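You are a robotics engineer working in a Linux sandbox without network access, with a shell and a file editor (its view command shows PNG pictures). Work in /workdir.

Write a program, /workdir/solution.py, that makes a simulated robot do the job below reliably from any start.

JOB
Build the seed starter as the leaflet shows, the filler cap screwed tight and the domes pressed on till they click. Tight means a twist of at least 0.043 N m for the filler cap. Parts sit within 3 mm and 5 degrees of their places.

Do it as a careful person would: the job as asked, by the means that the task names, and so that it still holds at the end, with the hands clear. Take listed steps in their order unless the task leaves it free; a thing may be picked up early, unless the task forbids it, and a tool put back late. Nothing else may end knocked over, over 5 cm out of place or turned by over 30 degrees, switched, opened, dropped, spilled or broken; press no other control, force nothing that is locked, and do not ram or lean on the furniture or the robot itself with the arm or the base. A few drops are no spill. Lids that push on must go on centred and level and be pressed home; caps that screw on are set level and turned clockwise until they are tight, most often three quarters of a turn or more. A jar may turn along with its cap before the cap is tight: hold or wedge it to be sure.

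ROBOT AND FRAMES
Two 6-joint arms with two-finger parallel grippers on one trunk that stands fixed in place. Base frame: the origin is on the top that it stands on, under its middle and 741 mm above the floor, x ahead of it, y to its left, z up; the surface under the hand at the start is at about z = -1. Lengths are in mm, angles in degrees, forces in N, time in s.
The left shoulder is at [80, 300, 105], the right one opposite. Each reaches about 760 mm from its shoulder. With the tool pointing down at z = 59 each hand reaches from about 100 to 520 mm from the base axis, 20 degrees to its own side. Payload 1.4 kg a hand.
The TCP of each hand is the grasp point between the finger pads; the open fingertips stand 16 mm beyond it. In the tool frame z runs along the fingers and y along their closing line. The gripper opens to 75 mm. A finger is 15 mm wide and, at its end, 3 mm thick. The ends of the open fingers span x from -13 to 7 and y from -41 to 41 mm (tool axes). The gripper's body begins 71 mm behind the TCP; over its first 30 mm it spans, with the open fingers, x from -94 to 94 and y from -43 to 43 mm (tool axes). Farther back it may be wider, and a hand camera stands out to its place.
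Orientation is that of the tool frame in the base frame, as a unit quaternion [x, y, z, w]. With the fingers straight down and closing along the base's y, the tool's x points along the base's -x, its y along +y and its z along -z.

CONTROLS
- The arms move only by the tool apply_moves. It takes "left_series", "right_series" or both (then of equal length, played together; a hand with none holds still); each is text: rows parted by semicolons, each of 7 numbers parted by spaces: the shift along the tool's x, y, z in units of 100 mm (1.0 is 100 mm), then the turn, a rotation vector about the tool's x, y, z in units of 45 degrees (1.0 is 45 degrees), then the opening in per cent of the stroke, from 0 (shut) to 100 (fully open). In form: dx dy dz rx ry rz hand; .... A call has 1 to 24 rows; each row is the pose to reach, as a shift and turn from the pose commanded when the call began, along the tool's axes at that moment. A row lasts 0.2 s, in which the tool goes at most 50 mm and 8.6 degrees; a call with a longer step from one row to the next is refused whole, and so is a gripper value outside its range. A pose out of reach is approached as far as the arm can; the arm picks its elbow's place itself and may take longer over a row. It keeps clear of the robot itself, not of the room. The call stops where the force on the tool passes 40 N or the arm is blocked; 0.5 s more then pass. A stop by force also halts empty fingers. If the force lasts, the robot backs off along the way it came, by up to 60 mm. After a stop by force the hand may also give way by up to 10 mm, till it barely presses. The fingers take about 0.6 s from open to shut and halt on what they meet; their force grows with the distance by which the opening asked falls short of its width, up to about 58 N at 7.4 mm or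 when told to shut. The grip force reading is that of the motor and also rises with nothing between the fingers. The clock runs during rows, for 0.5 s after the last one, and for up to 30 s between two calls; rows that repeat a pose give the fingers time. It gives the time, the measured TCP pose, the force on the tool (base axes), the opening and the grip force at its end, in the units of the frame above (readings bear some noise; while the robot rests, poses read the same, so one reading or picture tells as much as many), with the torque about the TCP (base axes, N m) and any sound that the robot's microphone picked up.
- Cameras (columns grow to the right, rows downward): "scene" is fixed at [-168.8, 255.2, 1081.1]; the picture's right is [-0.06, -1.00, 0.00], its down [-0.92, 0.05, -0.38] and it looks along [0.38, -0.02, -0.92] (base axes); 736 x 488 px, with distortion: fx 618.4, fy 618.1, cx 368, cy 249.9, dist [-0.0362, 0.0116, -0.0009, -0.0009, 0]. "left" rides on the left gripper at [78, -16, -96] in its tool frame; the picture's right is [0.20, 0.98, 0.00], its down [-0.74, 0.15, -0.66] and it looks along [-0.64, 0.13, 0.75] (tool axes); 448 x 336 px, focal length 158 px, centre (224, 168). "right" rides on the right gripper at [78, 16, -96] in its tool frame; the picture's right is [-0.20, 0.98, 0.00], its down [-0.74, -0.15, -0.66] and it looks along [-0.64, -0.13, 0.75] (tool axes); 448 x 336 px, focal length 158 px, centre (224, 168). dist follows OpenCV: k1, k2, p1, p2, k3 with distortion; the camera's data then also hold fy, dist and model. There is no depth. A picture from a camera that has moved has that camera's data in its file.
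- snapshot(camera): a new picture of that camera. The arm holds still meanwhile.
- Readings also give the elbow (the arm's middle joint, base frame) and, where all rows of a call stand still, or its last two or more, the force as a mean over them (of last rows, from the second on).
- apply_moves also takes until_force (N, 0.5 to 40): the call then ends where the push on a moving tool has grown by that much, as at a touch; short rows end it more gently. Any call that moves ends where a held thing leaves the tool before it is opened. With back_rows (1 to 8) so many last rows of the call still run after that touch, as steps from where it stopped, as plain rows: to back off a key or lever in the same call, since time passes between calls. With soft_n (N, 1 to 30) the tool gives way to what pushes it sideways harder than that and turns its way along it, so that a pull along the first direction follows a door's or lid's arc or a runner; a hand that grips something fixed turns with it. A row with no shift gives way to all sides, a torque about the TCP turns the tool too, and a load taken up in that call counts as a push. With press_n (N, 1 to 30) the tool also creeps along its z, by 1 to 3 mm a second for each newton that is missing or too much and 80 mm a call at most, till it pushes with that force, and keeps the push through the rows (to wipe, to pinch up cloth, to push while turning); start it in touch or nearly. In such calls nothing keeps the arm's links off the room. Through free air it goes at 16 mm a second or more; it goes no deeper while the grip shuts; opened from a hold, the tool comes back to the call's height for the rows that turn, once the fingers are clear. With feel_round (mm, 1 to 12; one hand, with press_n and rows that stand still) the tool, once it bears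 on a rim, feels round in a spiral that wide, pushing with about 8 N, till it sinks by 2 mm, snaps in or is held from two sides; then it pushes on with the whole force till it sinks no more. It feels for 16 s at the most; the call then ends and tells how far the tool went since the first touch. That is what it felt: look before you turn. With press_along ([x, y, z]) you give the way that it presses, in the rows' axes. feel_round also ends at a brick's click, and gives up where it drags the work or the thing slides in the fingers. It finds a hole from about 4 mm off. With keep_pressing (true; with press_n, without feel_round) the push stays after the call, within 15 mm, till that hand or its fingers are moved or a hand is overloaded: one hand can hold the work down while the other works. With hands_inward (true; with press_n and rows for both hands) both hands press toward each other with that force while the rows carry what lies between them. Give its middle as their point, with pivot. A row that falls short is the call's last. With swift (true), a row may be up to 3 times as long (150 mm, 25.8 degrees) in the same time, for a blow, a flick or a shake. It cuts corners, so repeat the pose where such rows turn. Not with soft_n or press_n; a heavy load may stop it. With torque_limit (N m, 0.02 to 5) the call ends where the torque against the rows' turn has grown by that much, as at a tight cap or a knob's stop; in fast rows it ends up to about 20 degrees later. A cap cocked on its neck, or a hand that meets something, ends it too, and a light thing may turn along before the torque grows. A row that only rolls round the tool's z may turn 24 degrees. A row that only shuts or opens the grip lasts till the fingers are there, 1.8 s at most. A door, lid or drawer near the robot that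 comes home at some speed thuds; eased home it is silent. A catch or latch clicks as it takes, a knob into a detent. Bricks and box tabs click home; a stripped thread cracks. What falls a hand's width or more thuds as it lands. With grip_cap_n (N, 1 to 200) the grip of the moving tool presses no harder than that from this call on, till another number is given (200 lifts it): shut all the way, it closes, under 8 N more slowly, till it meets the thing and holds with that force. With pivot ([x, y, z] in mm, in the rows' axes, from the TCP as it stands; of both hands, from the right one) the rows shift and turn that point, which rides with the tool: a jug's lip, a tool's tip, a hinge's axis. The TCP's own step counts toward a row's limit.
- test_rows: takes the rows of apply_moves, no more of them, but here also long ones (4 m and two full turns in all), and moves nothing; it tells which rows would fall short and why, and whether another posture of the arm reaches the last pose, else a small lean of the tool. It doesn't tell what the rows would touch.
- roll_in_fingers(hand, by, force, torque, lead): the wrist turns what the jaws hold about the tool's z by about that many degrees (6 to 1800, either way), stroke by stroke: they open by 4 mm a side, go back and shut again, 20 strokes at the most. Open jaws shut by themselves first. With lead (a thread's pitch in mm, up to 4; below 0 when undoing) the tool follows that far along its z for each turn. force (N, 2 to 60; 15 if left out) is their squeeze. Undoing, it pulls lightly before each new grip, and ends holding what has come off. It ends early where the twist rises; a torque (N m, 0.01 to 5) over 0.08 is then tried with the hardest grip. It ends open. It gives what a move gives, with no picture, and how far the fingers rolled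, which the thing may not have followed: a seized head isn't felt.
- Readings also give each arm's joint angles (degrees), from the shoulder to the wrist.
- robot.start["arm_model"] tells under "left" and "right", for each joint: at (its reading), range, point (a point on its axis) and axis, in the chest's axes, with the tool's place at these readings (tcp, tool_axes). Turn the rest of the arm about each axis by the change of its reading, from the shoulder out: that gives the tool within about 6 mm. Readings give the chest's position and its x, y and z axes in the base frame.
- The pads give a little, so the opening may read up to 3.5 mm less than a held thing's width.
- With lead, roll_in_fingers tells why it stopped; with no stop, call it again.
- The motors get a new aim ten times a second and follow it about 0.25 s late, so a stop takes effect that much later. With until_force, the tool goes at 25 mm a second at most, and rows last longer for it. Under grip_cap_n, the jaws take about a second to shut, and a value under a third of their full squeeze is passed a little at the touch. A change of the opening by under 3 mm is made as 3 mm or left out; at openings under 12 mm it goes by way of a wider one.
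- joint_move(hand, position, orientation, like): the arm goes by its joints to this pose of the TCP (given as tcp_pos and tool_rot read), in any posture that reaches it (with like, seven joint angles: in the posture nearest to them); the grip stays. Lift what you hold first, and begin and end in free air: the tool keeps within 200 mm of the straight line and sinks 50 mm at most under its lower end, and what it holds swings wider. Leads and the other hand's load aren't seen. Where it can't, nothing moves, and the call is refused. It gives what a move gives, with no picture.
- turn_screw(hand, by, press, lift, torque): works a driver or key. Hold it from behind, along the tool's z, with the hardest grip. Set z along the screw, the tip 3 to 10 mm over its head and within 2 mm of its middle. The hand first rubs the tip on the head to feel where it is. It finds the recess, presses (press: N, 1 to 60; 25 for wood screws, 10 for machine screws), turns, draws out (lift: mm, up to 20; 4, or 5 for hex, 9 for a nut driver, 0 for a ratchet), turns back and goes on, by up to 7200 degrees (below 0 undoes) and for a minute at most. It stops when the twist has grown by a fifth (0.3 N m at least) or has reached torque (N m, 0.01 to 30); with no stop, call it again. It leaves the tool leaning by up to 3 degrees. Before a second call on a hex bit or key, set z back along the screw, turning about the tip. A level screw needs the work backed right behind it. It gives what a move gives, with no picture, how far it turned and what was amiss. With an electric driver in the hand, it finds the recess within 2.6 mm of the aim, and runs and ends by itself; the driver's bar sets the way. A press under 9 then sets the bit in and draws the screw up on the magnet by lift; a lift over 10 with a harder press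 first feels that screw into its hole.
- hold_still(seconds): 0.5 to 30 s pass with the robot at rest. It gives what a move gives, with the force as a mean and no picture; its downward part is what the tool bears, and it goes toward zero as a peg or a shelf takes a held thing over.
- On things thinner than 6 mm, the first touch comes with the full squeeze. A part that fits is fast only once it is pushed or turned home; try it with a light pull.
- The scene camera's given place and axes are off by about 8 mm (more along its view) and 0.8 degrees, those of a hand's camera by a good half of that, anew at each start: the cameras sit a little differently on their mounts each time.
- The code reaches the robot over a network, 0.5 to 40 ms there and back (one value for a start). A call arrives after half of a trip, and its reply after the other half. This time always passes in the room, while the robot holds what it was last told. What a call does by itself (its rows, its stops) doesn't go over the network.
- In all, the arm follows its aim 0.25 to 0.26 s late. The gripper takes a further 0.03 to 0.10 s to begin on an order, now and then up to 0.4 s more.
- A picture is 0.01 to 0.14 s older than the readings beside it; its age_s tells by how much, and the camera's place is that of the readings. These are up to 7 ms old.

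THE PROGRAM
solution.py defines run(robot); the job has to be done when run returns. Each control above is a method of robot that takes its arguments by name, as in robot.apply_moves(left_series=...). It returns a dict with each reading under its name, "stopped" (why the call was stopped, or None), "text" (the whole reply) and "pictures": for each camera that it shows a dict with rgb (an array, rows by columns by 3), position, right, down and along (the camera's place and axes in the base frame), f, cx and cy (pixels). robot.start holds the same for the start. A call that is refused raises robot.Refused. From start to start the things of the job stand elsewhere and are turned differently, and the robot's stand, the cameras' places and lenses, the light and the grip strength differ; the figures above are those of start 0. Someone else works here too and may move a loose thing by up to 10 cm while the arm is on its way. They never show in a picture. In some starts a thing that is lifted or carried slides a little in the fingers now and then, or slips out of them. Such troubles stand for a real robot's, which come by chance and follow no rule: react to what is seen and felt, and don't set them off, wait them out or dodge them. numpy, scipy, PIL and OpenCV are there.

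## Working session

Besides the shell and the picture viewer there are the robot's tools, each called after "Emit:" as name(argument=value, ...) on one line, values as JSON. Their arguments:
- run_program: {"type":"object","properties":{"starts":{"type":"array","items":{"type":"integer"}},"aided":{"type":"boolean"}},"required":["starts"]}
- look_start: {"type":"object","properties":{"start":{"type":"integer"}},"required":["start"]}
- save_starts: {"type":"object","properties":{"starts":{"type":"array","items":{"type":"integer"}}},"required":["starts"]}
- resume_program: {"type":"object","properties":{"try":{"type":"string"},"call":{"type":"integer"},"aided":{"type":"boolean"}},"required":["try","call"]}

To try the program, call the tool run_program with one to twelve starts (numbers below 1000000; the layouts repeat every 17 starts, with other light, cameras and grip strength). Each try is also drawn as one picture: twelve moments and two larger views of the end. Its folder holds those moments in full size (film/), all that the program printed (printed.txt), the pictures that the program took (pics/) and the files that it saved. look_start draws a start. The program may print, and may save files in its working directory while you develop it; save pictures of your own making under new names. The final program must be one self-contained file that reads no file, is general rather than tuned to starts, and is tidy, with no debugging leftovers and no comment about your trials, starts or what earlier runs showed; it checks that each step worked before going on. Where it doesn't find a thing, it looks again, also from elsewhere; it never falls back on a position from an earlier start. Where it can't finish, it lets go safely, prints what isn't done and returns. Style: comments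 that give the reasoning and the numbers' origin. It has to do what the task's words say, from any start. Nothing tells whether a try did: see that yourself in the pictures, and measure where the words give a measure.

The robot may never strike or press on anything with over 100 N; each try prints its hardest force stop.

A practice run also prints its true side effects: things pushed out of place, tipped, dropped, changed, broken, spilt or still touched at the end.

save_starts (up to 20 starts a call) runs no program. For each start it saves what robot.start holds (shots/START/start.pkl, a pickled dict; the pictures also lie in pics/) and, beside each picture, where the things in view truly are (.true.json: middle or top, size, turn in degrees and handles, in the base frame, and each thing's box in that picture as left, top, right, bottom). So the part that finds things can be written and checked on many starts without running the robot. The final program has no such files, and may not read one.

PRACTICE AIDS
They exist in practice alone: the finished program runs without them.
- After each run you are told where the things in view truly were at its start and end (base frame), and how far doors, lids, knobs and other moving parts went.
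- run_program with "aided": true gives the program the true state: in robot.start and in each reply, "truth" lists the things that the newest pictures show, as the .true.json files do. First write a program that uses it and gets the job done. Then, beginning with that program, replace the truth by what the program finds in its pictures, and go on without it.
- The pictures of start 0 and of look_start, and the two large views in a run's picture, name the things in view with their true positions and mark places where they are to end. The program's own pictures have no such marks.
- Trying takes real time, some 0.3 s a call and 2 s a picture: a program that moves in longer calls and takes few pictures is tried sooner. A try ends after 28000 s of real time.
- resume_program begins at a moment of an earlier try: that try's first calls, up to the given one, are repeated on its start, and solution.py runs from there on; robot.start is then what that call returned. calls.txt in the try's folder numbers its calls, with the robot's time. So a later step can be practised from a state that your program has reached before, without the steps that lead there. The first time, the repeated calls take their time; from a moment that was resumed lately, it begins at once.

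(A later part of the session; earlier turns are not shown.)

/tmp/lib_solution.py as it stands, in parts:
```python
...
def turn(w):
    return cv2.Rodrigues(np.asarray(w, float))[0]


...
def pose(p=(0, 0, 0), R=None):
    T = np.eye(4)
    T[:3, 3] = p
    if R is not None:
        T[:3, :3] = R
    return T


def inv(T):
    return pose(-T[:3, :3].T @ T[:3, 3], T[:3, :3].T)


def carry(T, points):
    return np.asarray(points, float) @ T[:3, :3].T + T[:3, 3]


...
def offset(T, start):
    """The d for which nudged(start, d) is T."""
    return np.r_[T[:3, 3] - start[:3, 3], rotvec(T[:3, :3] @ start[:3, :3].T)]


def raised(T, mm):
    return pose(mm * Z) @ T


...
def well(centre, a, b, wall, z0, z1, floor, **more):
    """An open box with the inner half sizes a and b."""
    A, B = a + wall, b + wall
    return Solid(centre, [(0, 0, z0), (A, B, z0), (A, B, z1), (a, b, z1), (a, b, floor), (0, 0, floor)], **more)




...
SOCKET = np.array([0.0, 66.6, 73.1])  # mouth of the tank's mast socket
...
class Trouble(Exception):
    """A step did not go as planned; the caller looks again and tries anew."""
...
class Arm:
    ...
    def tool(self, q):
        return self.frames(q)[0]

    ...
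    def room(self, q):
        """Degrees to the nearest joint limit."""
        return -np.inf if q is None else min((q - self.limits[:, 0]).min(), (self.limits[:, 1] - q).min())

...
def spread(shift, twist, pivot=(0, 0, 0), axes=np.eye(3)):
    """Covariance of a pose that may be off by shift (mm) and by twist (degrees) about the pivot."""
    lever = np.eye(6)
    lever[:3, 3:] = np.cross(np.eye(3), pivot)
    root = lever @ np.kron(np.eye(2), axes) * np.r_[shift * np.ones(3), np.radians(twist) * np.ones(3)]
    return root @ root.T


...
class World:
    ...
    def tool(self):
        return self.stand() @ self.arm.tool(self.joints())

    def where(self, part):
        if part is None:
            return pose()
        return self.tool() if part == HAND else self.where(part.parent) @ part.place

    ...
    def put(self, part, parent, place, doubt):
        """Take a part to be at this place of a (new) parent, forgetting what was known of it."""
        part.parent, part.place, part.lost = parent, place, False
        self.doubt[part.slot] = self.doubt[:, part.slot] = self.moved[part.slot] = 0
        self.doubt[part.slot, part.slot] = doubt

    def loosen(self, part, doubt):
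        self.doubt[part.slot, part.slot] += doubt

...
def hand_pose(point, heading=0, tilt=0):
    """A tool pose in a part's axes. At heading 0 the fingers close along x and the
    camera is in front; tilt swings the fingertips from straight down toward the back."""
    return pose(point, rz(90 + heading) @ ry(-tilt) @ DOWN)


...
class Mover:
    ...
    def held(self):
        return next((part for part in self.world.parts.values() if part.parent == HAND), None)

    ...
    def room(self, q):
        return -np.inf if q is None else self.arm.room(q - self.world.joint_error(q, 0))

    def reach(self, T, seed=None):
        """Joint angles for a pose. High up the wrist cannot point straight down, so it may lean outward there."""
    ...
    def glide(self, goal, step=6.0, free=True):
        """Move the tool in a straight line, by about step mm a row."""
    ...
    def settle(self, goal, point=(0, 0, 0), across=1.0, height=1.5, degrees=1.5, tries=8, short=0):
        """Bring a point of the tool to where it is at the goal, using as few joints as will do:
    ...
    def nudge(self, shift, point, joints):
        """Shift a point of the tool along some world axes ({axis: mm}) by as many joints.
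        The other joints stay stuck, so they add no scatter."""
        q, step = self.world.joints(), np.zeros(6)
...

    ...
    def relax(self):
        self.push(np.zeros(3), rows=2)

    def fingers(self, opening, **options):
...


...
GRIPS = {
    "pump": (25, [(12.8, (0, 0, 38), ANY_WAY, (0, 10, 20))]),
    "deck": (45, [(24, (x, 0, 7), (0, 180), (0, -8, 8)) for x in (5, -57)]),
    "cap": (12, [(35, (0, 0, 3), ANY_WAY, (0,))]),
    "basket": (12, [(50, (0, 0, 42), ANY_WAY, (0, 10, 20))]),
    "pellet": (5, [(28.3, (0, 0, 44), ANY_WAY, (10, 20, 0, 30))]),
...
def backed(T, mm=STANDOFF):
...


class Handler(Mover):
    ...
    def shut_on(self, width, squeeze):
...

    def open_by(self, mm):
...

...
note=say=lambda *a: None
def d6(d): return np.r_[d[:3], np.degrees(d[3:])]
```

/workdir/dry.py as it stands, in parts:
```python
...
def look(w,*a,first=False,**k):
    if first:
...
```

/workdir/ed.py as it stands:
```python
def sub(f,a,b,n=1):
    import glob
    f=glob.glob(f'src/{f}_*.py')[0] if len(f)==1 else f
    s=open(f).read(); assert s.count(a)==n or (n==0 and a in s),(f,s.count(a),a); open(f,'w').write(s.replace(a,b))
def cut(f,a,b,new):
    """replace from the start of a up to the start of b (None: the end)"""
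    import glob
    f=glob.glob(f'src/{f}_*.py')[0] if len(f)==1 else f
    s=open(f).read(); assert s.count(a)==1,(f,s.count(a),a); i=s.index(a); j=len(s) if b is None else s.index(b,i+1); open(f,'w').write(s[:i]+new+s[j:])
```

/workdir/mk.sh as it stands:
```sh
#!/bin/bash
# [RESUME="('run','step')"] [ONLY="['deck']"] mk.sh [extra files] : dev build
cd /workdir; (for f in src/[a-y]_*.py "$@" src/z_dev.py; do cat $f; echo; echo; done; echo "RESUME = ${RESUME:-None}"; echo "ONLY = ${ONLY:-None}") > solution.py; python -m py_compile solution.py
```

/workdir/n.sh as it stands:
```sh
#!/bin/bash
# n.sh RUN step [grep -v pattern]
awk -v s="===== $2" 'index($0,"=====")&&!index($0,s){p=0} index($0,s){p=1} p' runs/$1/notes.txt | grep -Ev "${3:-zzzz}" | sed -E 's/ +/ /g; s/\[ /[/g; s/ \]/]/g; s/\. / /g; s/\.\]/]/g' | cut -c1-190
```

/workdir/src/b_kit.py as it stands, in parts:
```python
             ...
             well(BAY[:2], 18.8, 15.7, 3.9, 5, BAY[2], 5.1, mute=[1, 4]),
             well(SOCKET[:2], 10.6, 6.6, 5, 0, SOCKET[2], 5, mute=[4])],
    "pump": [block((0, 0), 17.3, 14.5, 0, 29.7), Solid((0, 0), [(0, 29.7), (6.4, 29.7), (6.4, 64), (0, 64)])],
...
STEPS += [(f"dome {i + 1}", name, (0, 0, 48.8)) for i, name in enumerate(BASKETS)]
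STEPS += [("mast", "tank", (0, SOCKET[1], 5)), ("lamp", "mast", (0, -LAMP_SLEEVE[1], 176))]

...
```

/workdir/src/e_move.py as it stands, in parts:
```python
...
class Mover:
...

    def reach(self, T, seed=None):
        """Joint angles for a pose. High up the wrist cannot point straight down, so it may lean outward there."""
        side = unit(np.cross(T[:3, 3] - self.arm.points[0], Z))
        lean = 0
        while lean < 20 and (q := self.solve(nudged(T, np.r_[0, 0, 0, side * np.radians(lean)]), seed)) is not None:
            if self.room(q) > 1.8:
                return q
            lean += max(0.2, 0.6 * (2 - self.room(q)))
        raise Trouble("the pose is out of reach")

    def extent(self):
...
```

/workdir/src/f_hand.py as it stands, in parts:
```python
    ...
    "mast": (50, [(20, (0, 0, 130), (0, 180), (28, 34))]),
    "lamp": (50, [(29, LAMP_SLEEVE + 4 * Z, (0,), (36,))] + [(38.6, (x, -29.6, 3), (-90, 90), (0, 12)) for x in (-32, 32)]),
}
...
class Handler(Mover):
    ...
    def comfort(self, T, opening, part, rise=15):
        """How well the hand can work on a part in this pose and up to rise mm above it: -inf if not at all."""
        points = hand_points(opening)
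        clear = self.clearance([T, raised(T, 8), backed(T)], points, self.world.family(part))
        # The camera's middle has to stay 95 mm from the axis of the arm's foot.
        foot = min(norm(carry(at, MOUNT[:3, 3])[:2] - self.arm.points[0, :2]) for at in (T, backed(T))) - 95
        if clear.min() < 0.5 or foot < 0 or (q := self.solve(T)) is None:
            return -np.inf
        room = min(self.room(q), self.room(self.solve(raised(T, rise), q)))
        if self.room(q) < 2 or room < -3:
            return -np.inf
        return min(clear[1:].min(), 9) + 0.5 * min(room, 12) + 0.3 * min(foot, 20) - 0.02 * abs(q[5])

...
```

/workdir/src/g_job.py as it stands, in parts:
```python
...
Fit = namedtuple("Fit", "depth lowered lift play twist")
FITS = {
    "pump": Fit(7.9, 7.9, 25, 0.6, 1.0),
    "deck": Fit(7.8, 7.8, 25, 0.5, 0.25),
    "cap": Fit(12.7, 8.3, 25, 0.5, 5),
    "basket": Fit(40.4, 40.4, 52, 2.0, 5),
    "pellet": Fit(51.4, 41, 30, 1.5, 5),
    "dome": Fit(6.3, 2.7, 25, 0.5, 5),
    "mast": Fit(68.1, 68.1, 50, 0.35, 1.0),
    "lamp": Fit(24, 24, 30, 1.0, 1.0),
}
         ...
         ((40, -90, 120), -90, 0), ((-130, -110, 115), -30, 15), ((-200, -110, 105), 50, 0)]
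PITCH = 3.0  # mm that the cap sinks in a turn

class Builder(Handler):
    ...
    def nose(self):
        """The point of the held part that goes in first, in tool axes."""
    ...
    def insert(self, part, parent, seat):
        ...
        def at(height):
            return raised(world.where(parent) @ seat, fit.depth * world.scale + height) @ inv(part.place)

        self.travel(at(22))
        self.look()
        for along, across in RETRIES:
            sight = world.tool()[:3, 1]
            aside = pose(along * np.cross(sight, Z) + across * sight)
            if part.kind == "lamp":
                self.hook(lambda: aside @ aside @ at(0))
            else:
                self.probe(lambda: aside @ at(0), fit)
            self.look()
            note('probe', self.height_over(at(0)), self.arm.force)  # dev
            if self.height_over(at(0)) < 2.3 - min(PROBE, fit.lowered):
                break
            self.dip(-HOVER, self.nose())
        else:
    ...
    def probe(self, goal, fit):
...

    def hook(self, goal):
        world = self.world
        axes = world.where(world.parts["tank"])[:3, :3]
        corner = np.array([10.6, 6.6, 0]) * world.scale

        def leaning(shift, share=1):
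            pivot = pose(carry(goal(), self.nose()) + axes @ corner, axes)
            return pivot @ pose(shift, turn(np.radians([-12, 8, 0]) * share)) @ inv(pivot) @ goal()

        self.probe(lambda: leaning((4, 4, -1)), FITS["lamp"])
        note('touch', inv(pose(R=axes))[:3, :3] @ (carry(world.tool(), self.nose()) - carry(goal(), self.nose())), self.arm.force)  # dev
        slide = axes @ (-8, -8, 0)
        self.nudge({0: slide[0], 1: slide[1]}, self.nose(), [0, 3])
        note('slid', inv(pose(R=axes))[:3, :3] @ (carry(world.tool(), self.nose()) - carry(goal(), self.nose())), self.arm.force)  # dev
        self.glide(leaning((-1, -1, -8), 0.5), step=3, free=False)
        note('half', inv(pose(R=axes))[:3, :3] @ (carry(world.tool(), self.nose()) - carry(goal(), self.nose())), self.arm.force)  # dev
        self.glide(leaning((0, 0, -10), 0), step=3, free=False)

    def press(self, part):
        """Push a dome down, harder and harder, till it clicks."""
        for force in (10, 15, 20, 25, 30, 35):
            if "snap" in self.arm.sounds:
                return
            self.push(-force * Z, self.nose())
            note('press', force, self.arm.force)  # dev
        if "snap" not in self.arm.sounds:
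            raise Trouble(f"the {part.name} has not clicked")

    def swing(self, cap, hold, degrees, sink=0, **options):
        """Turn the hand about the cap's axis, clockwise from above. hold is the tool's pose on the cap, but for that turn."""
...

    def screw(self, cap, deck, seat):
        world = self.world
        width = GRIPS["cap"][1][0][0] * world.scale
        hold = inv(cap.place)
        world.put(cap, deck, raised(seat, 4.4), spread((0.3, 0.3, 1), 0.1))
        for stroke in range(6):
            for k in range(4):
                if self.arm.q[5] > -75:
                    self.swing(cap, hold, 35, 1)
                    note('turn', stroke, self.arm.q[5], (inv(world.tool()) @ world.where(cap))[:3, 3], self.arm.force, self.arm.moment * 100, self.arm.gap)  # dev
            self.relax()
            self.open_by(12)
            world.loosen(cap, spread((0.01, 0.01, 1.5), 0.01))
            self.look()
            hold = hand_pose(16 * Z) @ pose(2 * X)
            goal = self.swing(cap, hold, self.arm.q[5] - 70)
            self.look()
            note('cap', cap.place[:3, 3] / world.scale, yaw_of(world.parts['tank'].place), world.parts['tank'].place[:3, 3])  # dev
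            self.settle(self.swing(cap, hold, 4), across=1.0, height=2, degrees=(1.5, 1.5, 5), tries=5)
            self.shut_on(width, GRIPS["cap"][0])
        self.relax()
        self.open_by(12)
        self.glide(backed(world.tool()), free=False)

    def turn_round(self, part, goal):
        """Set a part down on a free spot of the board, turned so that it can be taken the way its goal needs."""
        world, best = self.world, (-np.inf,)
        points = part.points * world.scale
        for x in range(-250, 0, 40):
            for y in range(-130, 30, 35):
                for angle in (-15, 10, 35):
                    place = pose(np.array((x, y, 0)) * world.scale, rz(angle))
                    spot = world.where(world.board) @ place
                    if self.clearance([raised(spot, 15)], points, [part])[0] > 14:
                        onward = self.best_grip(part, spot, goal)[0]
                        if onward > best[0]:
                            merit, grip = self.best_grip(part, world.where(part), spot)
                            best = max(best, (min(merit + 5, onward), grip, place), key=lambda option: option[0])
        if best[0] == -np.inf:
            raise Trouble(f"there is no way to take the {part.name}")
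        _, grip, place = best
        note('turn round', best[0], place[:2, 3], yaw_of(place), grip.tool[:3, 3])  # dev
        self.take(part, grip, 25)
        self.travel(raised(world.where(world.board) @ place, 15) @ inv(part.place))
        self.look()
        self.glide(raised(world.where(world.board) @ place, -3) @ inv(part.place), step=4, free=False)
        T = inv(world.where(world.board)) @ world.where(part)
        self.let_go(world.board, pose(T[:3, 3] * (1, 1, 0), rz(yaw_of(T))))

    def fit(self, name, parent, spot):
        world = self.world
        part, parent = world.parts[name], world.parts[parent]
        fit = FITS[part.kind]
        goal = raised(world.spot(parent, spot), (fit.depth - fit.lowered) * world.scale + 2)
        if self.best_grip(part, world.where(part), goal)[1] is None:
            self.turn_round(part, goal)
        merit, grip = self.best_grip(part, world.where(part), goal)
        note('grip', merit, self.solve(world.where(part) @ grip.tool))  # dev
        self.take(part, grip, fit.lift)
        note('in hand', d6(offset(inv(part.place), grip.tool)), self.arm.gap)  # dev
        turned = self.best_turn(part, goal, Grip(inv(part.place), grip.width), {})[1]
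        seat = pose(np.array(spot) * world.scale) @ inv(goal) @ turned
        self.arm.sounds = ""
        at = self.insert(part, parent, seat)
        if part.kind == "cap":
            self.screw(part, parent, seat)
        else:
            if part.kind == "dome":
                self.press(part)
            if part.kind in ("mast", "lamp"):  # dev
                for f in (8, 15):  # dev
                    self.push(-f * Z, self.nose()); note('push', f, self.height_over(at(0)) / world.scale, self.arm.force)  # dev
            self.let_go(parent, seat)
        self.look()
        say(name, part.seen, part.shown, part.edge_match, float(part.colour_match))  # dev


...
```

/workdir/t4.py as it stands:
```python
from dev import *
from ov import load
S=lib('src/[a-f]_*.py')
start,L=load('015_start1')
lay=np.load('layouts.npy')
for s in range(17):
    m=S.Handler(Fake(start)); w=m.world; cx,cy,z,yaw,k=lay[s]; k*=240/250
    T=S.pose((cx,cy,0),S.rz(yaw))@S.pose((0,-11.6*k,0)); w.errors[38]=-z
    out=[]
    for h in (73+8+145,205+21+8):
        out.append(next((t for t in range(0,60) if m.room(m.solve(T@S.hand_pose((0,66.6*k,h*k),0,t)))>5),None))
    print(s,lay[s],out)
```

```bash
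cd /workdir && ./n.sh 019_start4 mast | head -80; cat runs/019_start4/printed.txt | head -40
```

```text
[401] ===== mast call 401
[401] grip 41.17 [-30 25.1 70.4 62.1 73.8 -34]
[403] realign mast 0.75 0.89 [3.5 -1 -0.7 -0 0 1.7]
[403] look#116 0.86 | err [-1.9 -1.7 0.4] true 453 501 103 tilt 0 yaw -96
[405] realign mast 0.81 0.87 [2.5 -0.3 -1 -0.2 0.3 4.1]
[405] look#117 0.83 | err [-2.1 -1.8 0.4] true 453 501 103 tilt 0 yaw -96
[407] settle True 2 [0.9 -0.1 1.7 0.1 -0.1 3] -> [0.1 0 -1.2 0.4 0.2 0]
[409] settle False 1 [-1.4 0.4 -2.1 0.1 0.4 0.3] -> [-6.4 -3 -4.5 -0.4 0.8 -0.2]
[412] realign mast 0.67 0.81 [-0 -1.7 -0.5 -0.8 0.6 1.7]
[412] look#118 0.87 mast:49/0.76/0.50 | err [-2.9 -2.6 1.1] true 455 503 150 tilt 1 yaw -95
[412] in hand [-0.2 6.3 4.6 1 1 -0.9] 18.90
[414] realign mast 0.78 0.85 [0.7 0 -0.5 -0.2 -0.9 0.7]
[414] look#119 0.86 mast:49/0.81/0.50 | err [-3.1 -2.3 0.4] true 454 311 197 tilt 0 yaw -98
[416] realign mast 0.76 0.82 [-0.1 -0 0.6 -0.2 0.3 0.5]
[416] look#120 0.86 mast:49/0.77/0.50 | err [-2.5 -2.6 1] true 454 311 182 tilt 1 yaw -98
[424] settle False 8 [0.6 0.1 -6.7 0 -0.2 -0.4] -> [-0.7 2.4 -4.7 0.3 0.1 -0.4]
[425] realign mast 0.75 0.80 [-0.5 0.4 0.8 0.1 0.9 0.6]
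[425] look#121 0.88 mast:49/0.81/0.50 | err [-2.6 -2.3 1.1] true 455 309 180 tilt 0 yaw -98
[433] settle False 8 [-1 2.3 -4.7 0.2 0.2 -0.6] -> [-0.2 0.6 -6.2 -0.2 0.3 -0.7]
[435] realign mast 0.66 0.78 [4.3 0.6 4.5 0 -2.2 0.5]
[435] look#122 0.87 mast:49/0.78/0.50 | err [-2.9 -2.9 1.1] true 456 310 174 tilt 1 yaw -98
[435] probe -1.30 [-3.3 -0.6 -0.2]
[438] realign mast 0.68 0.78 [-3.3 0.1 -0.8 -0.1 1.2 0.2]
[438] look#123 0.87 mast:49/0.79/0.50 | err [-1.9 -2.3 1.5] true 454 310 180 tilt 1 yaw -98
[446] settle False 8 [-0.1 1 -5 0.1 -0.3 -0.3] -> [1 -0.2 -6.4 -0 -0.6 1.3]
[447] realign mast 0.72 0.78 [0.5 0.4 -0.1 -0 -0.3 -1]
[447] look#124 0.86 mast:49/0.75/0.50 | err [-2.4 -2.5 1] true 454 311 182 tilt 1 yaw -100
[455] settle False 8 [0.9 0.1 -6.5 -0 -0.6 1.3] -> [-0 0.2 -6.9 0.1 -0.4 0.9]
[457] realign mast 0.71 0.79 [-0.6 0.7 -1.1 0.1 -0 -0.5]
[457] look#125 0.84 mast:49/0.77/0.50 | err [-2.5 -2.3 2.2] true 456 311 175 tilt 2 yaw -100
[457] probe 0.65 [-5 -1.6 -0.4]
[460] realign mast 0.79 0.84 [1.2 0.6 -0.9 0.1 0.1 -0]
[460] look#126 0.85 mast:49/0.79/0.50 | err [-2.1 -2.7 2] true 455 312 183 tilt 1 yaw -99
[465] settle True 5 [-0.2 -1 -8.4 -0.2 -0.1 -0.2] -> [-0.2 -0.2 -7.9 -0.3 0.1 -0.4]
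[466] realign mast 0.78 0.83 [1.1 0.4 -1 -0 -0.4 -0.4]
[466] look#127 0.86 mast:49/0.79/0.50 | err [-2.3 -2.8 1.6] true 455 311 183 tilt 1 yaw -98
[466] settle True 0 [-0.4 -0.3 -8 -0.4 0.1 -0.5] -> [-0.4 -0.3 -8 -0.4 0.1 -0.5]
[468] realign mast 0.71 0.77 [1.8 0.1 -1 -0.1 -1.3 -0.5]
[468] look#128 0.82 mast:43/0.73/0.50 | err [-1.8 -1.9 1.7] true 458 310 169 tilt 2 yaw -98
[468] probe -5.88 [-0.2 0.7 1.1]
[470] lowered -42.18 [-8.7 -0.1 14.5]
[471] push 8 -41.89 [-0.5 -0.8 12.7]
[472] push 15 -42.84 [-1.3 0.6 16.9]
[476] look#129 0.81 | err [-3.3 -2.3 -24.1] true 455 311 133 tilt 0 yaw -97
[476] mast True 57.42 0.58 0.50
[44] pump True 79.78 0.71 0.92
[64] deck True 541.47 0.83 0.85
[192] cap True 56.11 0.81 0.95
[214] yellow basket True 149.83 0.82 0.91
[234] purple basket True 150.34 0.83 0.98
[256] orange basket True 150.78 0.84 0.94
[276] pellet 1 True 46.61 0.76 0.70
[296] pellet 2 True 46.80 0.74 0.81
[316] pellet 3 True 46.46 0.72 0.73
[344] dome 1 True 57.71 0.84 0.74
[372] dome 2 True 54.66 0.86 0.82
[401] dome 3 True 56.37 0.84 0.76
[476] mast True 57.42 0.58 0.50
[579] Traceback (most recent call last): | line 1672, in run | line 1575, in run | line 1557, in fit | line 1440, in insert | <run_path>.Trouble: the lamp does not go in | 
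579 calls 153 pics 1745 s cpu 92
```

View /workdir/runs/019_start18/film.png

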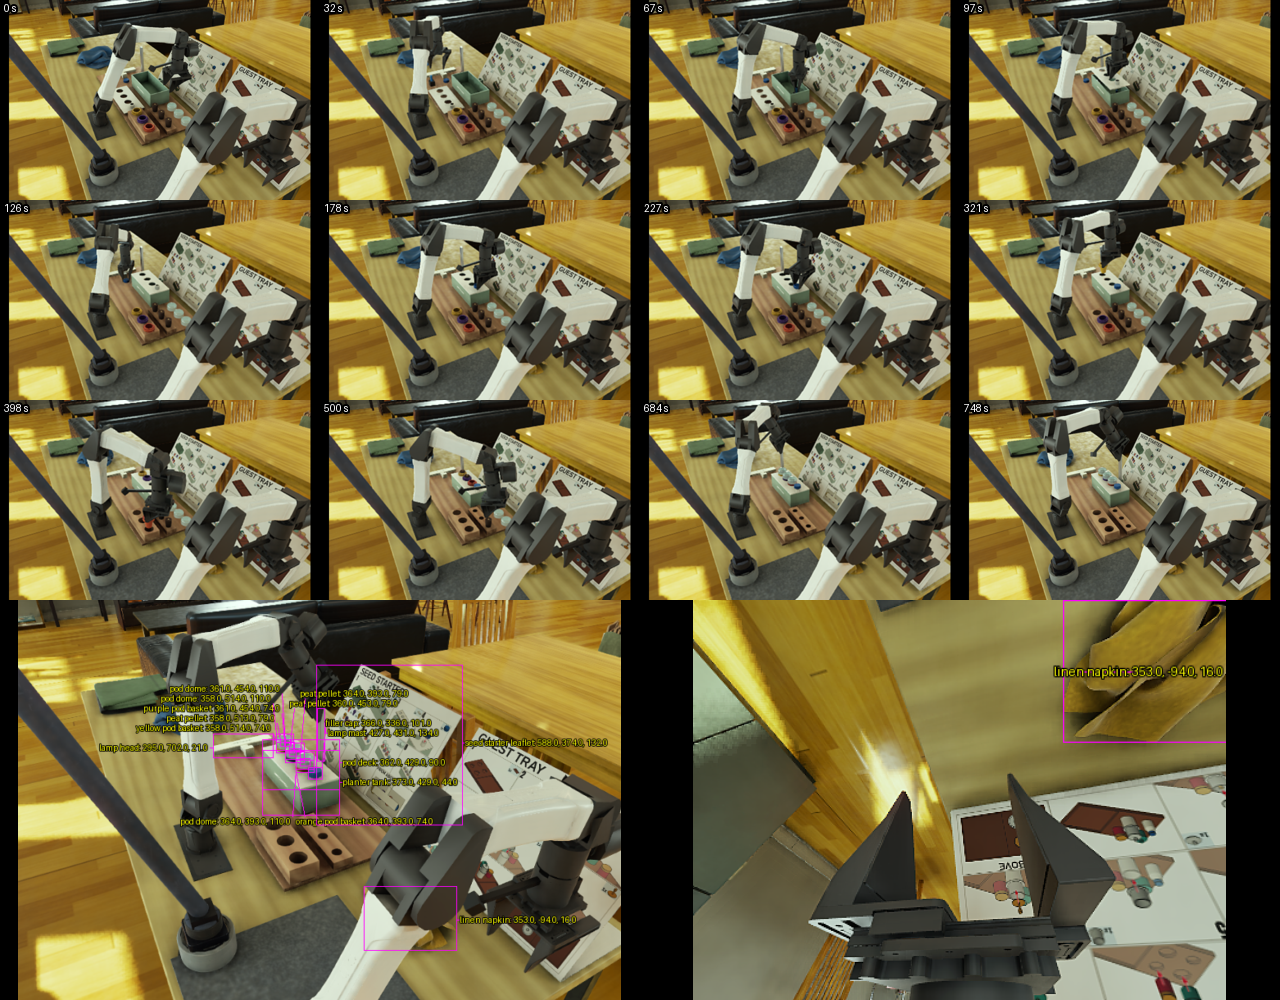

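```bash
cd /workdir && python t4.py; cat dev.py | head -40; cat ov.py | head -50; ./n.sh 019_start4 lamp | head -32
```

```text
0 [363.77 316.43   7.63 -94.11   1.  ] [19, 20]
1 [372.94 428.86   7.7  -87.22   1.02] [22, 24]
2 [359.85 430.8    2.84 -85.66   1.04] [22, 23]
3 [346.17 442.67  -0.28 -82.96   0.99] [18, 20]
4 [400.23 316.83   3.17 -96.13   1.04] [22, 24]
5 [320.67 383.69   7.62 -85.02   1.  ] [17, 19]
6 [360.18 343.78   1.96 -90.85   0.98] [17, 18]
7 [343.17 388.73   8.16 -88.72   1.04] [21, 22]
8 [358.41 319.95   3.21 -94.33   1.02] [19, 20]
9 [349.37 336.09   5.58 -89.1    0.97] [17, 18]
10 [342.86 332.61   0.86 -90.17   0.97] [15, 17]
11 [348.65 422.46   3.61 -83.76   1.02] [20, 21]
12 [355.93 432.21   6.15 -86.62   0.98] [20, 21]
13 [356.93 411.01   6.71 -86.63   1.03] [21, 23]
14 [352.75 330.49   6.24 -94.3    1.02] [19, 21]
15 [376.77 336.11   8.67 -92.17   1.01] [20, 22]
16 [373.93 406.22   3.19 -87.27   1.03] [22, 23]
"""offline helpers"""
import glob,pickle,types,sys,cv2,numpy as np
from mont import mont
np.set_printoptions(precision=2,suppress=True,linewidth=170)
def lib(pat='src/[a-y]_*.py'):
    src='\n\n'.join(open(f).read() for f in sorted(glob.glob(pat)))
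    open('/tmp/lib_solution.py','w').write(src+'\nnote=say=lambda *a: None\ndef d6(d): return np.r_[d[:3], np.degrees(d[3:])]\n')
    sys.path.insert(0,'/tmp'); import lib_solution; return lib_solution
class Fake:
    Refused=Exception
    def __init__(s,start): s.start=start; s.next=None
    def snapshot(s,camera): return s.next
def overlay(S,w,scale=2,crop=None):
    v=w.view; im=cv2.resize(v.rgb[:,:,::-1],None,fx=scale,fy=scale,interpolation=cv2.INTER_CUBIC)
    lay=w.layout(); e,o=w.expected_edges(lay); px=v.project(e[:,0])[0]
    parts=list(lay)
    for p,k in zip(px,o):
        c=(255,255,0) if k==len(parts) else (0,0,255) if not parts[k].seen else (255,0,255) if parts[k].in_hand else (0,255,0)
        x,y=np.round((p+.5)*scale-.5).astype(int)
        if 0<=x<im.shape[1] and 0<=y<im.shape[0]: im[y,x]=c
    im=np.ascontiguousarray(im[::-1,::-1])
    if crop: im=np.ascontiguousarray(im[crop[1]*scale:crop[3]*scale,crop[0]*scale:crop[2]*scale])
    return im
def report(w):
    return ' '.join(f"{n.split()[0][:4]}{n[-1] if n[-1].isdigit() else ''}:{p.shown:.0f}/{p.edge_match:.2f}/{p.colour_match:.2f}" for n,p in w.parts.items() if p.shown>0)
def zoom(S,w,point,half=40,scale=5,draw=True):
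    v=w.view; c=np.round(v.project(np.array(point,float))[0]).astype(int)
    pad=cv2.copyMakeBorder(v.rgb[:,:,::-1],400,400,400,400,cv2.BORDER_CONSTANT)
    c=np.clip(c,-100,500)
    im=cv2.resize(pad[400+c[1]-half:400+c[1]+half,400+c[0]-half:400+c[0]+half],None,fx=scale,fy=scale,interpolation=cv2.INTER_CUBIC)
    im=np.clip(255*(im/255.)**0.75,0,255).astype('u1')
    if draw:
        lay=w.layout(); e,o=w.expected_edges(lay); parts=list(lay)
        for p,k in zip((v.project(e[:,0])[0]-c+half+.5)*scale-.5,o):
            col=(255,255,0) if k==len(parts) else (255,0,255) if parts[k].in_hand else (0,255,0)
            if abs(p).max()<3000: cv2.circle(im,tuple(np.round(p).astype(int).tolist()),1,col,-1)
    return np.ascontiguousarray(im[::-1,::-1])
"""ov.py RUN n n n [-z scale] [-c x0,y0,x1,y1] [-raw] [-k cols]: overlays of looks"""
import sys,glob,pickle,cv2,numpy as np
from mont import mont
def load(run): return pickle.load(open(glob.glob(f'runs/{run}*/log.pkl' if '_' not in run else f'runs/{run}/log.pkl')[0],'rb'))
if __name__=='__main__':
    a=sys.argv[1:]
    def opt(k,d):
        if k in a: i=a.index(k); v=a[i+1]; del a[i:i+2]; return v
        return d
    z=float(opt('-z',1)); c=list(map(int,opt('-c','0,0,448,336').split(','))); raw='-raw' in a and not a.remove('-raw')
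    cols=int(opt('-k',max(1,int(1400/((c[2]-c[0])*z)))))
    V=[x for x in load(a[0])[1] if x['name']=='snapshot']; ims=[]; ns=[]
    for n in a[1:]: ns+=list(range(int(n.split('-')[0]),int(n.split('-')[-1])+1))
    ns=[n for n in ns if n<=len(V)]
    for n in ns:
        x=V[n-1]; im=list(x['o']['pictures'].values())[0]['rgb'][::-1,::-1,::-1][c[1]:c[3],c[0]:c[2]]
        im=cv2.resize(np.ascontiguousarray(im),None,fx=z,fy=z,interpolation=cv2.INTER_CUBIC)
        im=np.clip(255*(im/255.)**0.8,0,255).astype('u1')
        if 'px' in x and not raw:
            for p,s in zip((np.array([447,335])-x['px']-c[:2]+.5)*z-.5,x['state']):
                if abs(p).max()<3000: cv2.circle(im,tuple(np.round(p).astype(int).tolist()),int(z>=3),[(0,0,255),(0,255,0),(255,0,255),(255,255,0)][s],-1)
        ims.append(im)
    mont(ims,min(cols,len(ims)),'v/a.png',1,ns)
[476] ===== lamp call 476
[476] turn round 40.84 [-249 -129.5] 35.00 [-31.9 -29.5 19.3]
[478] look#130 0.83 | err [-2.7 -1.6 1.1] true 365 604 17 tilt 0 yaw 174
[480] look#131 0.83 | err [-2.8 -1.7 1.1] true 365 604 17 tilt 0 yaw 174
[482] settle False 2 [-2.9 -2.7 -1.7 -0.6 0.6 -0.1] -> [-2.6 -1.2 -4 -0.8 0.7 -0.2]
[486] settle False 3 [-0.6 0.9 -1.9 0.1 0.2 -0] -> [1.2 1.5 0.3 0.2 -0.4 -0.2]
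[489] realign lamp 1.05 1.18 [-0.2 0.3 0.1 0.4 0.2 -0.4]
[489] look#132 0.81 lamp:208/0.76/0.72 | err [-2.3 -2 0.1] true 366 603 44 tilt 0 yaw 173
[492] realign lamp 0.80 0.88 [0.2 0.9 -1 1.5 0.6 0.4]
[492] look#133 0.80 lamp:208/0.78/0.64 | err [-2.6 -1.4 0.8] true 286 578 32 tilt 1 yaw -61
[496] grip 40.46 [-52.1 11.1 121.2 14.6 77 -19.6]
[498] look#134 0.75 | err [-1.7 -0.5 1.1] true 286 575 17 tilt 0 yaw -61
[500] realign lamp 0.89 0.99 [0.1 0.4 0.2 -0 -0 -0.1]
[500] look#135 0.73 | err [-1.6 -0.5 1.2] true 286 575 17 tilt 0 yaw -61
[500] settle True 0 [1.2 1.9 1.8 0.5 -0.3 -0.3] -> [1.2 1.9 1.8 0.5 -0.3 -0.3]
[502] settle True 1 [2.1 0.3 0.2 0.3 -0.3 0] -> [-0.6 1.1 -0.7 0.4 0.3 0.1]
[505] realign lamp 0.92 1.02 [-0.9 0.2 0.5 -0.4 0.8 -0.4]
[505] look#136 0.73 lamp:199/0.71/0.67 | err [-2.2 -1.6 1.2] true 285 573 42 tilt 1 yaw -62
[505] in hand [0.1 0 0.6 0.3 -0.6 0.1] 27.90
[507] realign lamp 0.92 0.91 [-0.1 -0.3 -0.1 0.1 0.2 0.2]
[507] look#137 0.75 lamp:198/0.69/0.67 | err [-1.5 -2.6 1.8] true 415 317 242 tilt 0 yaw -97
[509] realign lamp 0.29 0.94 [-1.6 -0.2 -2.9 0.1 2.9 0.7]
[509] look#138 0.75 lamp:203/0.72/0.72 | err [-2.6 -2.9 0.1] true 424 308 241 tilt 9 yaw -97
[510] settle True 1 [0.4 0.1 -8.2 1.2 -1.8 -1] -> [3 0.4 -7.7 1.2 1.2 -0.4]
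[511] touch [5 2.6 9.1] [-7.2 2.1 4]
[512] slid [2.9 2 8.7] [-3.5 -1.8 3.5]
[513] half [1.1 -0.6 7.3] [2.8 -1 9]
[515] realign lamp 0.18 0.87 [-3.5 0.2 4.1 0.4 3.8 0.1]
[515] look#139 0.70 lamp:189/0.64/0.65 | err [-2 -2.7 1.1] true 413 317 230 tilt 5 yaw -96
[515] probe 8.73 [2.7 -0.7 9.2]
[518] realign lamp 0.28 0.94 [-1.1 -0.3 -1.5 -0.5 -0.7 0.2]
[518] realign tank 0.66 1.04 [2.5 -0 -1.1 -0.2 0.1 0.9]
```

```bash
cd /workdir && for r in 019_start4 019_start18; do ./n.sh $r cap 'look#|settle|realign' | sed -E 's/^\[[0-9]+\] //' | head -42; done
```

```text
===== cap call 64
grip 40.43 [-36.9 31.2 88.8 60.5 90.4 1.9]
in hand [0.2 -0 -0.6 3.2 3.3 -0.2] 33.50
probe -0.95 [-2.8 -0.6 3.2]
probe -2.23 [-5.2 -0.8 0.2]
probe -5.37 [-0.2 0.4 1.7]
lowered -9.36 [-3.8 0.2 2.9]
turn 0 -30.49 [1.9 1.4 18.8] [5.9 -2.1 1.8] [14 -13 7] 33.50
turn 0 -63.49 [2.3 0.8 18.5] [3.7 -2.9 0.5] [11 -24 5] 33.50
turn 0 -97.90 [2.5 -0.3 18.1] [5.2 -1.4 1.1] [0 -10 8] 33.50
cap [94.8 -0.1 23.3] -0.07 [0.1 -0.4 0.4]
turn 1 24.01 [-1.9 -0.1 15.6] [-5.2 1.6 0.3] [12 -11 5] 34.30
turn 1 -6.81 [-1.9 0.3 15.5] [5.7 -1.2 2] [22 -5 8] 34.20
turn 1 -37.90 [-0.6 -0.8 15.1] [3.6 -0.3 2.4] [11 -12 6] 34.20
turn 1 -69.99 [-1.4 -0.8 14.9] [4 -1.3 2.2] [9 -4 5] 34.20
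cap [95.1 -0.1 22.3] 0.05 [0 -0.2 0.5]
turn 2 21.12 [-2.9 0.2 15.6] [-5 2.4 -0.2] [22 -3 7] 33.30
turn 2 -10.01 [-3.3 -0.1 15.4] [6.5 -1.5 1.7] [28 4 9] 33.30
turn 2 -41.30 [-2.5 -0.6 15.1] [5.9 -1.7 2] [18 -1 6] 33.30
turn 2 -73.61 [-3 -1.1 14.8] [4.7 -1.5 1.8] [2 -9 7] 33.30
cap [95.2 -0 20.8] 0.13 [-0.1 -0.1 0.5]
turn 3 20.98 [-2.5 -0.1 15.7] [-5.1 0.8 -0.3] [20 -3 6] 34.20
turn 3 -10.10 [-2.4 0.2 15.4] [5.7 -1.3 2.1] [22 -2 11] 34.20
turn 3 -40.88 [-2.2 0 15.3] [5.5 -0.6 2.7] [16 0 13] 34.20
turn 3 -71.78 [-3.5 0.8 14.9] [3.2 -1.7 1.8] [5 -4 26] 34.20
cap [95.3 -0.1 19.6] -0.00 [-0.2 -0.3 0.5]
turn 4 21.41 [-3.4 0.2 16.4] [-4.4 1.6 0.6] [9 -7 16] 34.20
turn 4 -8.69 [-7.1 0 15.8] [5.5 -0.6 2.1] [15 2 20] 33.70
turn 4 -38.10 [1.6 -0.3 15.7] [3.9 -1.2 2.5] [12 -10 30] 33.70
turn 4 -68.88 [-3.9 -0.6 15.9] [3.4 -0.5 2.9] [-7 0 30] 33.70
cap [95.3 -0.1 19.8] -0.04 [-0.3 -0.3 0.5]
turn 5 21.90 [-2 0.2 16] [-5.6 1.7 -0.9] [5 -9 15] 34.20
turn 5 -8.39 [-4.4 0.1 15.7] [5.2 -0.7 1.1] [10 3 17] 33.70
turn 5 -38.47 [-3.6 0.3 15.4] [4.1 -1.2 2.7] [9 -4 24] 33.70
turn 5 -69.01 [-1.5 -0 15.2] [3.9 -1.6 2.6] [9 2 28] 33.80
cap [95.3 -0.1 19.7] -0.07 [-0.3 -0.3 0.5]
cap True 56.11 0.81 0.95
===== cap call 66
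grip 41.77 [-55.9 38.3 77.1 65.4 91 6.8]
in hand [1.2 -0.6 -0.4 0 -0.3 -0.1] 33.60
probe -6.32 [-1.6 -0.2 0.4]
lowered -8.07 [-1 -1.1 4.5]
turn 0 -35.30 [-0.9 1.6 18.6] [3.3 0.2 0.7] [11 -7 7] 33.60
turn 0 -68.57 [-0.1 1.1 18.3] [4.3 0.9 0.7] [14 -15 5] 33.60
turn 0 -103.99 [0.3 0.6 17.9] [5.5 -0.3 1.4] [-7 -2 6] 33.60
cap [94.5 -0.2 23.9] -0.08 [0.1 -0.3 0.2]
turn 1 23.21 [-2.2 0.1 16.5] [-3.7 0.4 -0.2] [8 -3 9] 33.00
turn 1 -7.18 [-1.5 1 16.8] [6.2 0 2.9] [5 18 4] 33.00
turn 1 -38.11 [-0.8 0.3 16.4] [3 0.1 3.4] [-2 -3 8] 33.00
turn 1 -70.52 [-1.3 0.1 16] [2.8 0.2 2.1] [2 0 3] 33.00
cap [94.8 -0.2 22.4] -0.06 [0 -0.2 0.3]
turn 2 22.09 [-1.5 -0.1 16.7] [-3.5 -1.2 -0.7] [23 5 4] 33.30
turn 2 -8.58 [-1.1 0.4 16.4] [2.3 0.5 2.6] [14 0 8] 33.30
turn 2 -39.70 [-0.7 -0.7 16.5] [3.9 -0.5 2] [13 -3 4] 33.30
turn 2 -71.72 [-0.9 -0.7 15.9] [2.6 -1.1 3.1] [2 0 2] 33.30
cap [94.9 -0.1 20.9] 0.01 [-0.2 -0.1 0.3]
turn 3 19.30 [-3 -0.5 15.5] [-5.6 -0.8 0.1] [15 -8 8] 33.00
turn 3 -10.99 [-2.2 0.1 15.9] [4.9 0.7 1.5] [14 16 7] 33.00
turn 3 -41.00 [-1.2 0.6 15.3] [3.3 -0.9 2.4] [22 -13 12] 33.00
turn 3 -72.79 [-8.7 1.9 15.5] [3.3 2.7 1.8] [-7 -3 22] 33.30
cap [95.2 -0.2 19.4] 0.00 [-0.3 -0.3 0.3]
turn 4 23.17 [-2.6 -0.4 14.3] [-5 -0.9 0.3] [8 -5 35] 33.30
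turn 4 -5.81 [-5.4 0.4 14.4] [5.2 0.9 1.3] [7 9 27] 33.60
turn 4 -35.29 [2.5 0.6 14.5] [4.3 -0.9 1.2] [7 -7 23] 33.60
turn 4 -66.01 [-1.5 0.6 14.4] [2.4 0.3 1.3] [1 -10 22] 33.60
cap [95.2 -0.2 19.7] -0.01 [-0.3 -0.4 0.3]
turn 5 22.50 [-7.9 0.2 14.9] [-4.7 -0.5 0] [10 -7 27] 33.30
turn 5 -6.96 [-6.5 0.7 15.3] [4.1 1.6 2.5] [7 9 24] 33.60
turn 5 -36.67 [-7.1 -0.2 15.3] [3.5 1.4 2.4] [9 -1 22] 33.60
turn 5 -67.29 [-7.3 -0.2 15.3] [3.8 1.2 0.5] [4 -8 25] 33.60
cap [95.2 -0.1 19.6] 0.05 [-0.3 -0.3 0.3]
cap True 51.05 0.83 0.99
```

```bash
cd /workdir && cat > /tmp/e.py <<'EOF'
from ed import *
sub('b','well(SOCKET[:2], 10.6, 6.6, 5, 0, SOCKET[2], 5, mute=[4])','well(SOCKET[:2], 10.6, 6.6, 5, 0, SOCKET[2], 30, mute=[4])')
sub('b','(0, SOCKET[1], 5))','(0, SOCKET[1], 30))')
sub('g','Fit(68.1, 68.1, 50, 0.35, 1.0)','Fit(43.1, 43.1, 50, 1.2, 1.2)')
sub('g','Fit(24, 24, 30, 1.0, 1.0)','Fit(24, 24, 30, 1.2, 1.2)')
sub('f','(0,), (36,))]','(0,), (38,))]')
sub('f','''        if self.room(q) < 2 or room < -3:
''','''        if self.room(q) < 2 or room < -3 or self.reach(backed(T), q, strict=False) is None:
''')
sub('e','def reach(self, T, seed=None):','def reach(self, T, seed=None, strict=True):')
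sub('e','''        raise Trouble("the pose is out of reach")
''','''        if strict:
            raise Trouble("the pose is out of reach")
        return None
''')
sub('g','''            if part.kind == "lamp":
                self.hook(''','''            if part.kind in ("mast", "lamp"):
                self.hook(''')
cut('g','    def hook(self, goal):','    def press(','''    def hook(self, goal):
        world = self.world
        axes = world.where(world.parts["tank"])[:3, :3]
        side = 1 if self.held.kind == "lamp" else -1
        corner = side * np.array([10.3, 6.3, 0]) * world.scale

        def leaning(shift, share=1):
            pivot = pose(carry(goal(), self.nose()) + axes @ corner, axes)
            return pivot @ pose(shift, turn(np.radians([-12, 8, 0]) * share * side)) @ inv(pivot) @ goal()

        def tell(what):  # dev
            c = carry(inv(goal()), carry(goal(), self.nose()) + axes @ corner)  # dev
            note(what, axes.T @ (carry(world.tool(), c) - carry(goal(), c)), axes.T @ d6(offset(world.tool(), goal()))[3:], self.arm.force)  # dev

        self.probe(lambda: leaning((4, 4, -1)), FITS[self.held.kind])
        tell('touch')  # dev
        slide = axes @ (-9, -9, 0)
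        self.nudge({0: slide[0], 1: slide[1]}, self.nose(), [0, 3])
        tell('slid')  # dev
        self.look(); tell('slid')  # dev
        self.glide(leaning((-1, -1, -10), 0.5), step=3, free=False)
        tell('half')  # dev
        self.glide(leaning((0, 0, -12), 0), step=3, free=False)
        tell('upright')  # dev

''')
cut('g','    def screw(self','    def turn_round(','''    def screw(self, cap, deck, seat):
        """Turn the cap stroke by stroke until it is down on its seat and holds against the fingers."""
        world = self.world
        squeeze, ((width, *_),) = GRIPS["cap"]
        hold, twists = inv(cap.place), []
        world.put(cap, deck, raised(seat, 4.4), spread((0.3, 0.3, 1), 0.1))
        for _ in range(10):
            stiff = False
            while self.arm.q[5] > -60 and not stiff:
                self.swing(cap, hold, 35, 1)
                twists.append(self.arm.moment[2])
                stiff = twists[-1] - np.median(twists[:8]) > TIGHT
                note('turn', self.arm.q[5], (inv(world.tool()) @ world.where(cap))[:3, 3], self.arm.force, self.arm.moment * 100, self.arm.gap)  # dev
            self.relax()
            self.open_by(12)
            world.loosen(cap, spread((0.01, 0.01, 1.5), 0.01))
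            self.look()
            note('cap', cap.place[:3, 3] / world.scale, stiff)  # dev
            if stiff and cap.place[2, 3] < seat[2, 3] + 1:
                break
            hold = hand_pose(16 * Z) @ pose(2 * X)
            self.swing(cap, hold, self.arm.q[5] - 70)
            self.look()
            self.settle(self.swing(cap, hold, 4), across=1.0, height=2, degrees=(1.5, 1.5, 5), tries=5)
            self.shut_on(width * world.scale, squeeze)
        else:
            raise Trouble("the cap does not get tight")
        self.glide(backed(world.tool()), free=False)

''')
sub('g','PITCH = 3.0  # mm that the cap sinks in a turn','''# Rise of the wrist's torque (N m) that shows a tight cap: the 0.043 asked for,
# and more than the 0.04 by which the joints' friction wavers.
TIGHT = 0.1''')
EOF
python /tmp/e.py 2>&1 || PYTHONPATH=. python /tmp/e.py; ONLY="['mast','lamp']" ./mk.sh; (python dry.py 0 1 2 3 4 5 6 7 8 > /tmp/d1 & python dry.py 9 10 11 12 13 14 15 16 > /tmp/d2; wait); grep -v calls /tmp/d1 /tmp/d2 -h
```

```text
0 548 ['41.21', '40.61'] ['[26] turn round 40.61 [-238.8    9.6] 10.00 [-30.6 -28.3  19.2]']
1 551 ['40.86', '40.38'] ['[26] turn round 36.81 [-243.8    9.8] 10.00 [ 31.2 -28.9  19.2]']
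2 555 ['40.85', '40.48'] ['[26] turn round 38.69 [-250.2   10. ] 10.00 [-32.  -29.6  19.3]']
3 554 ['40.85', '40.26'] ['[26] turn round 40.26 [-237.3    9.5] 10.00 [-30.4 -28.1  19.1]']
4 544 ['41.19', '40.77'] ['[26] turn round 40.77 [-248.9   10. ] 10.00 [-31.9 -29.5  19.3]']
5 560 ['40.99', '40.40'] ['[26] turn round 40.40 [-238.8    9.6] 10.00 [-30.6 -28.3  19.2]']
6 541 ['41.16', '40.48'] ['[25] turn round 40.48 [-234.1    9.4] 10.00 [-30.  -27.7  19.1]']
7 558 ['40.91', '40.50'] ['[26] turn round 40.50 [-248.8   10. ] 10.00 [-31.9 -29.5  19.3]']
8 556 ['41.16', '40.67'] ['[26] turn round 40.67 [-245.4    9.8] 10.00 [-31.4 -29.1  19.2]']
9 549 ['41.23', '40.52'] ['[26] turn round 40.52 [-233.     9.3] 10.00 [-29.8 -27.6  19.1]']
10 585 ['41.20', '40.50'] ['[25] turn round 40.50 [-233.2    9.3] 10.00 [-29.9 -27.6  19.1]']
11 554 ['40.92', '40.44'] ['[26] turn round 40.44 [-244.7    9.8] 10.00 [-31.3 -29.   19.2]']
12 554 ['40.82', '40.21'] ['[26] turn round 40.21 [-236.2    9.4] 10.00 [-30.2 -28.   19.1]']
13 558 ['40.91', '40.47'] ['[26] turn round 40.47 [-246.9    9.9] 10.00 [-31.6 -29.2  19.3]']
14 557 ['41.09', '40.60'] ['[26] turn round 40.60 [-244.8    9.8] 10.00 [-31.3 -29.   19.2]']
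15 547 ['41.18', '40.64'] ['[26] turn round 40.64 [-241.8    9.7] 10.00 [-31.  -28.6  19.2]']
16 548 ['40.96', '40.55'] ['[26] turn round 40.55 [-248.3    9.9] 10.00 [-31.8 -29.4  19.3]']
```

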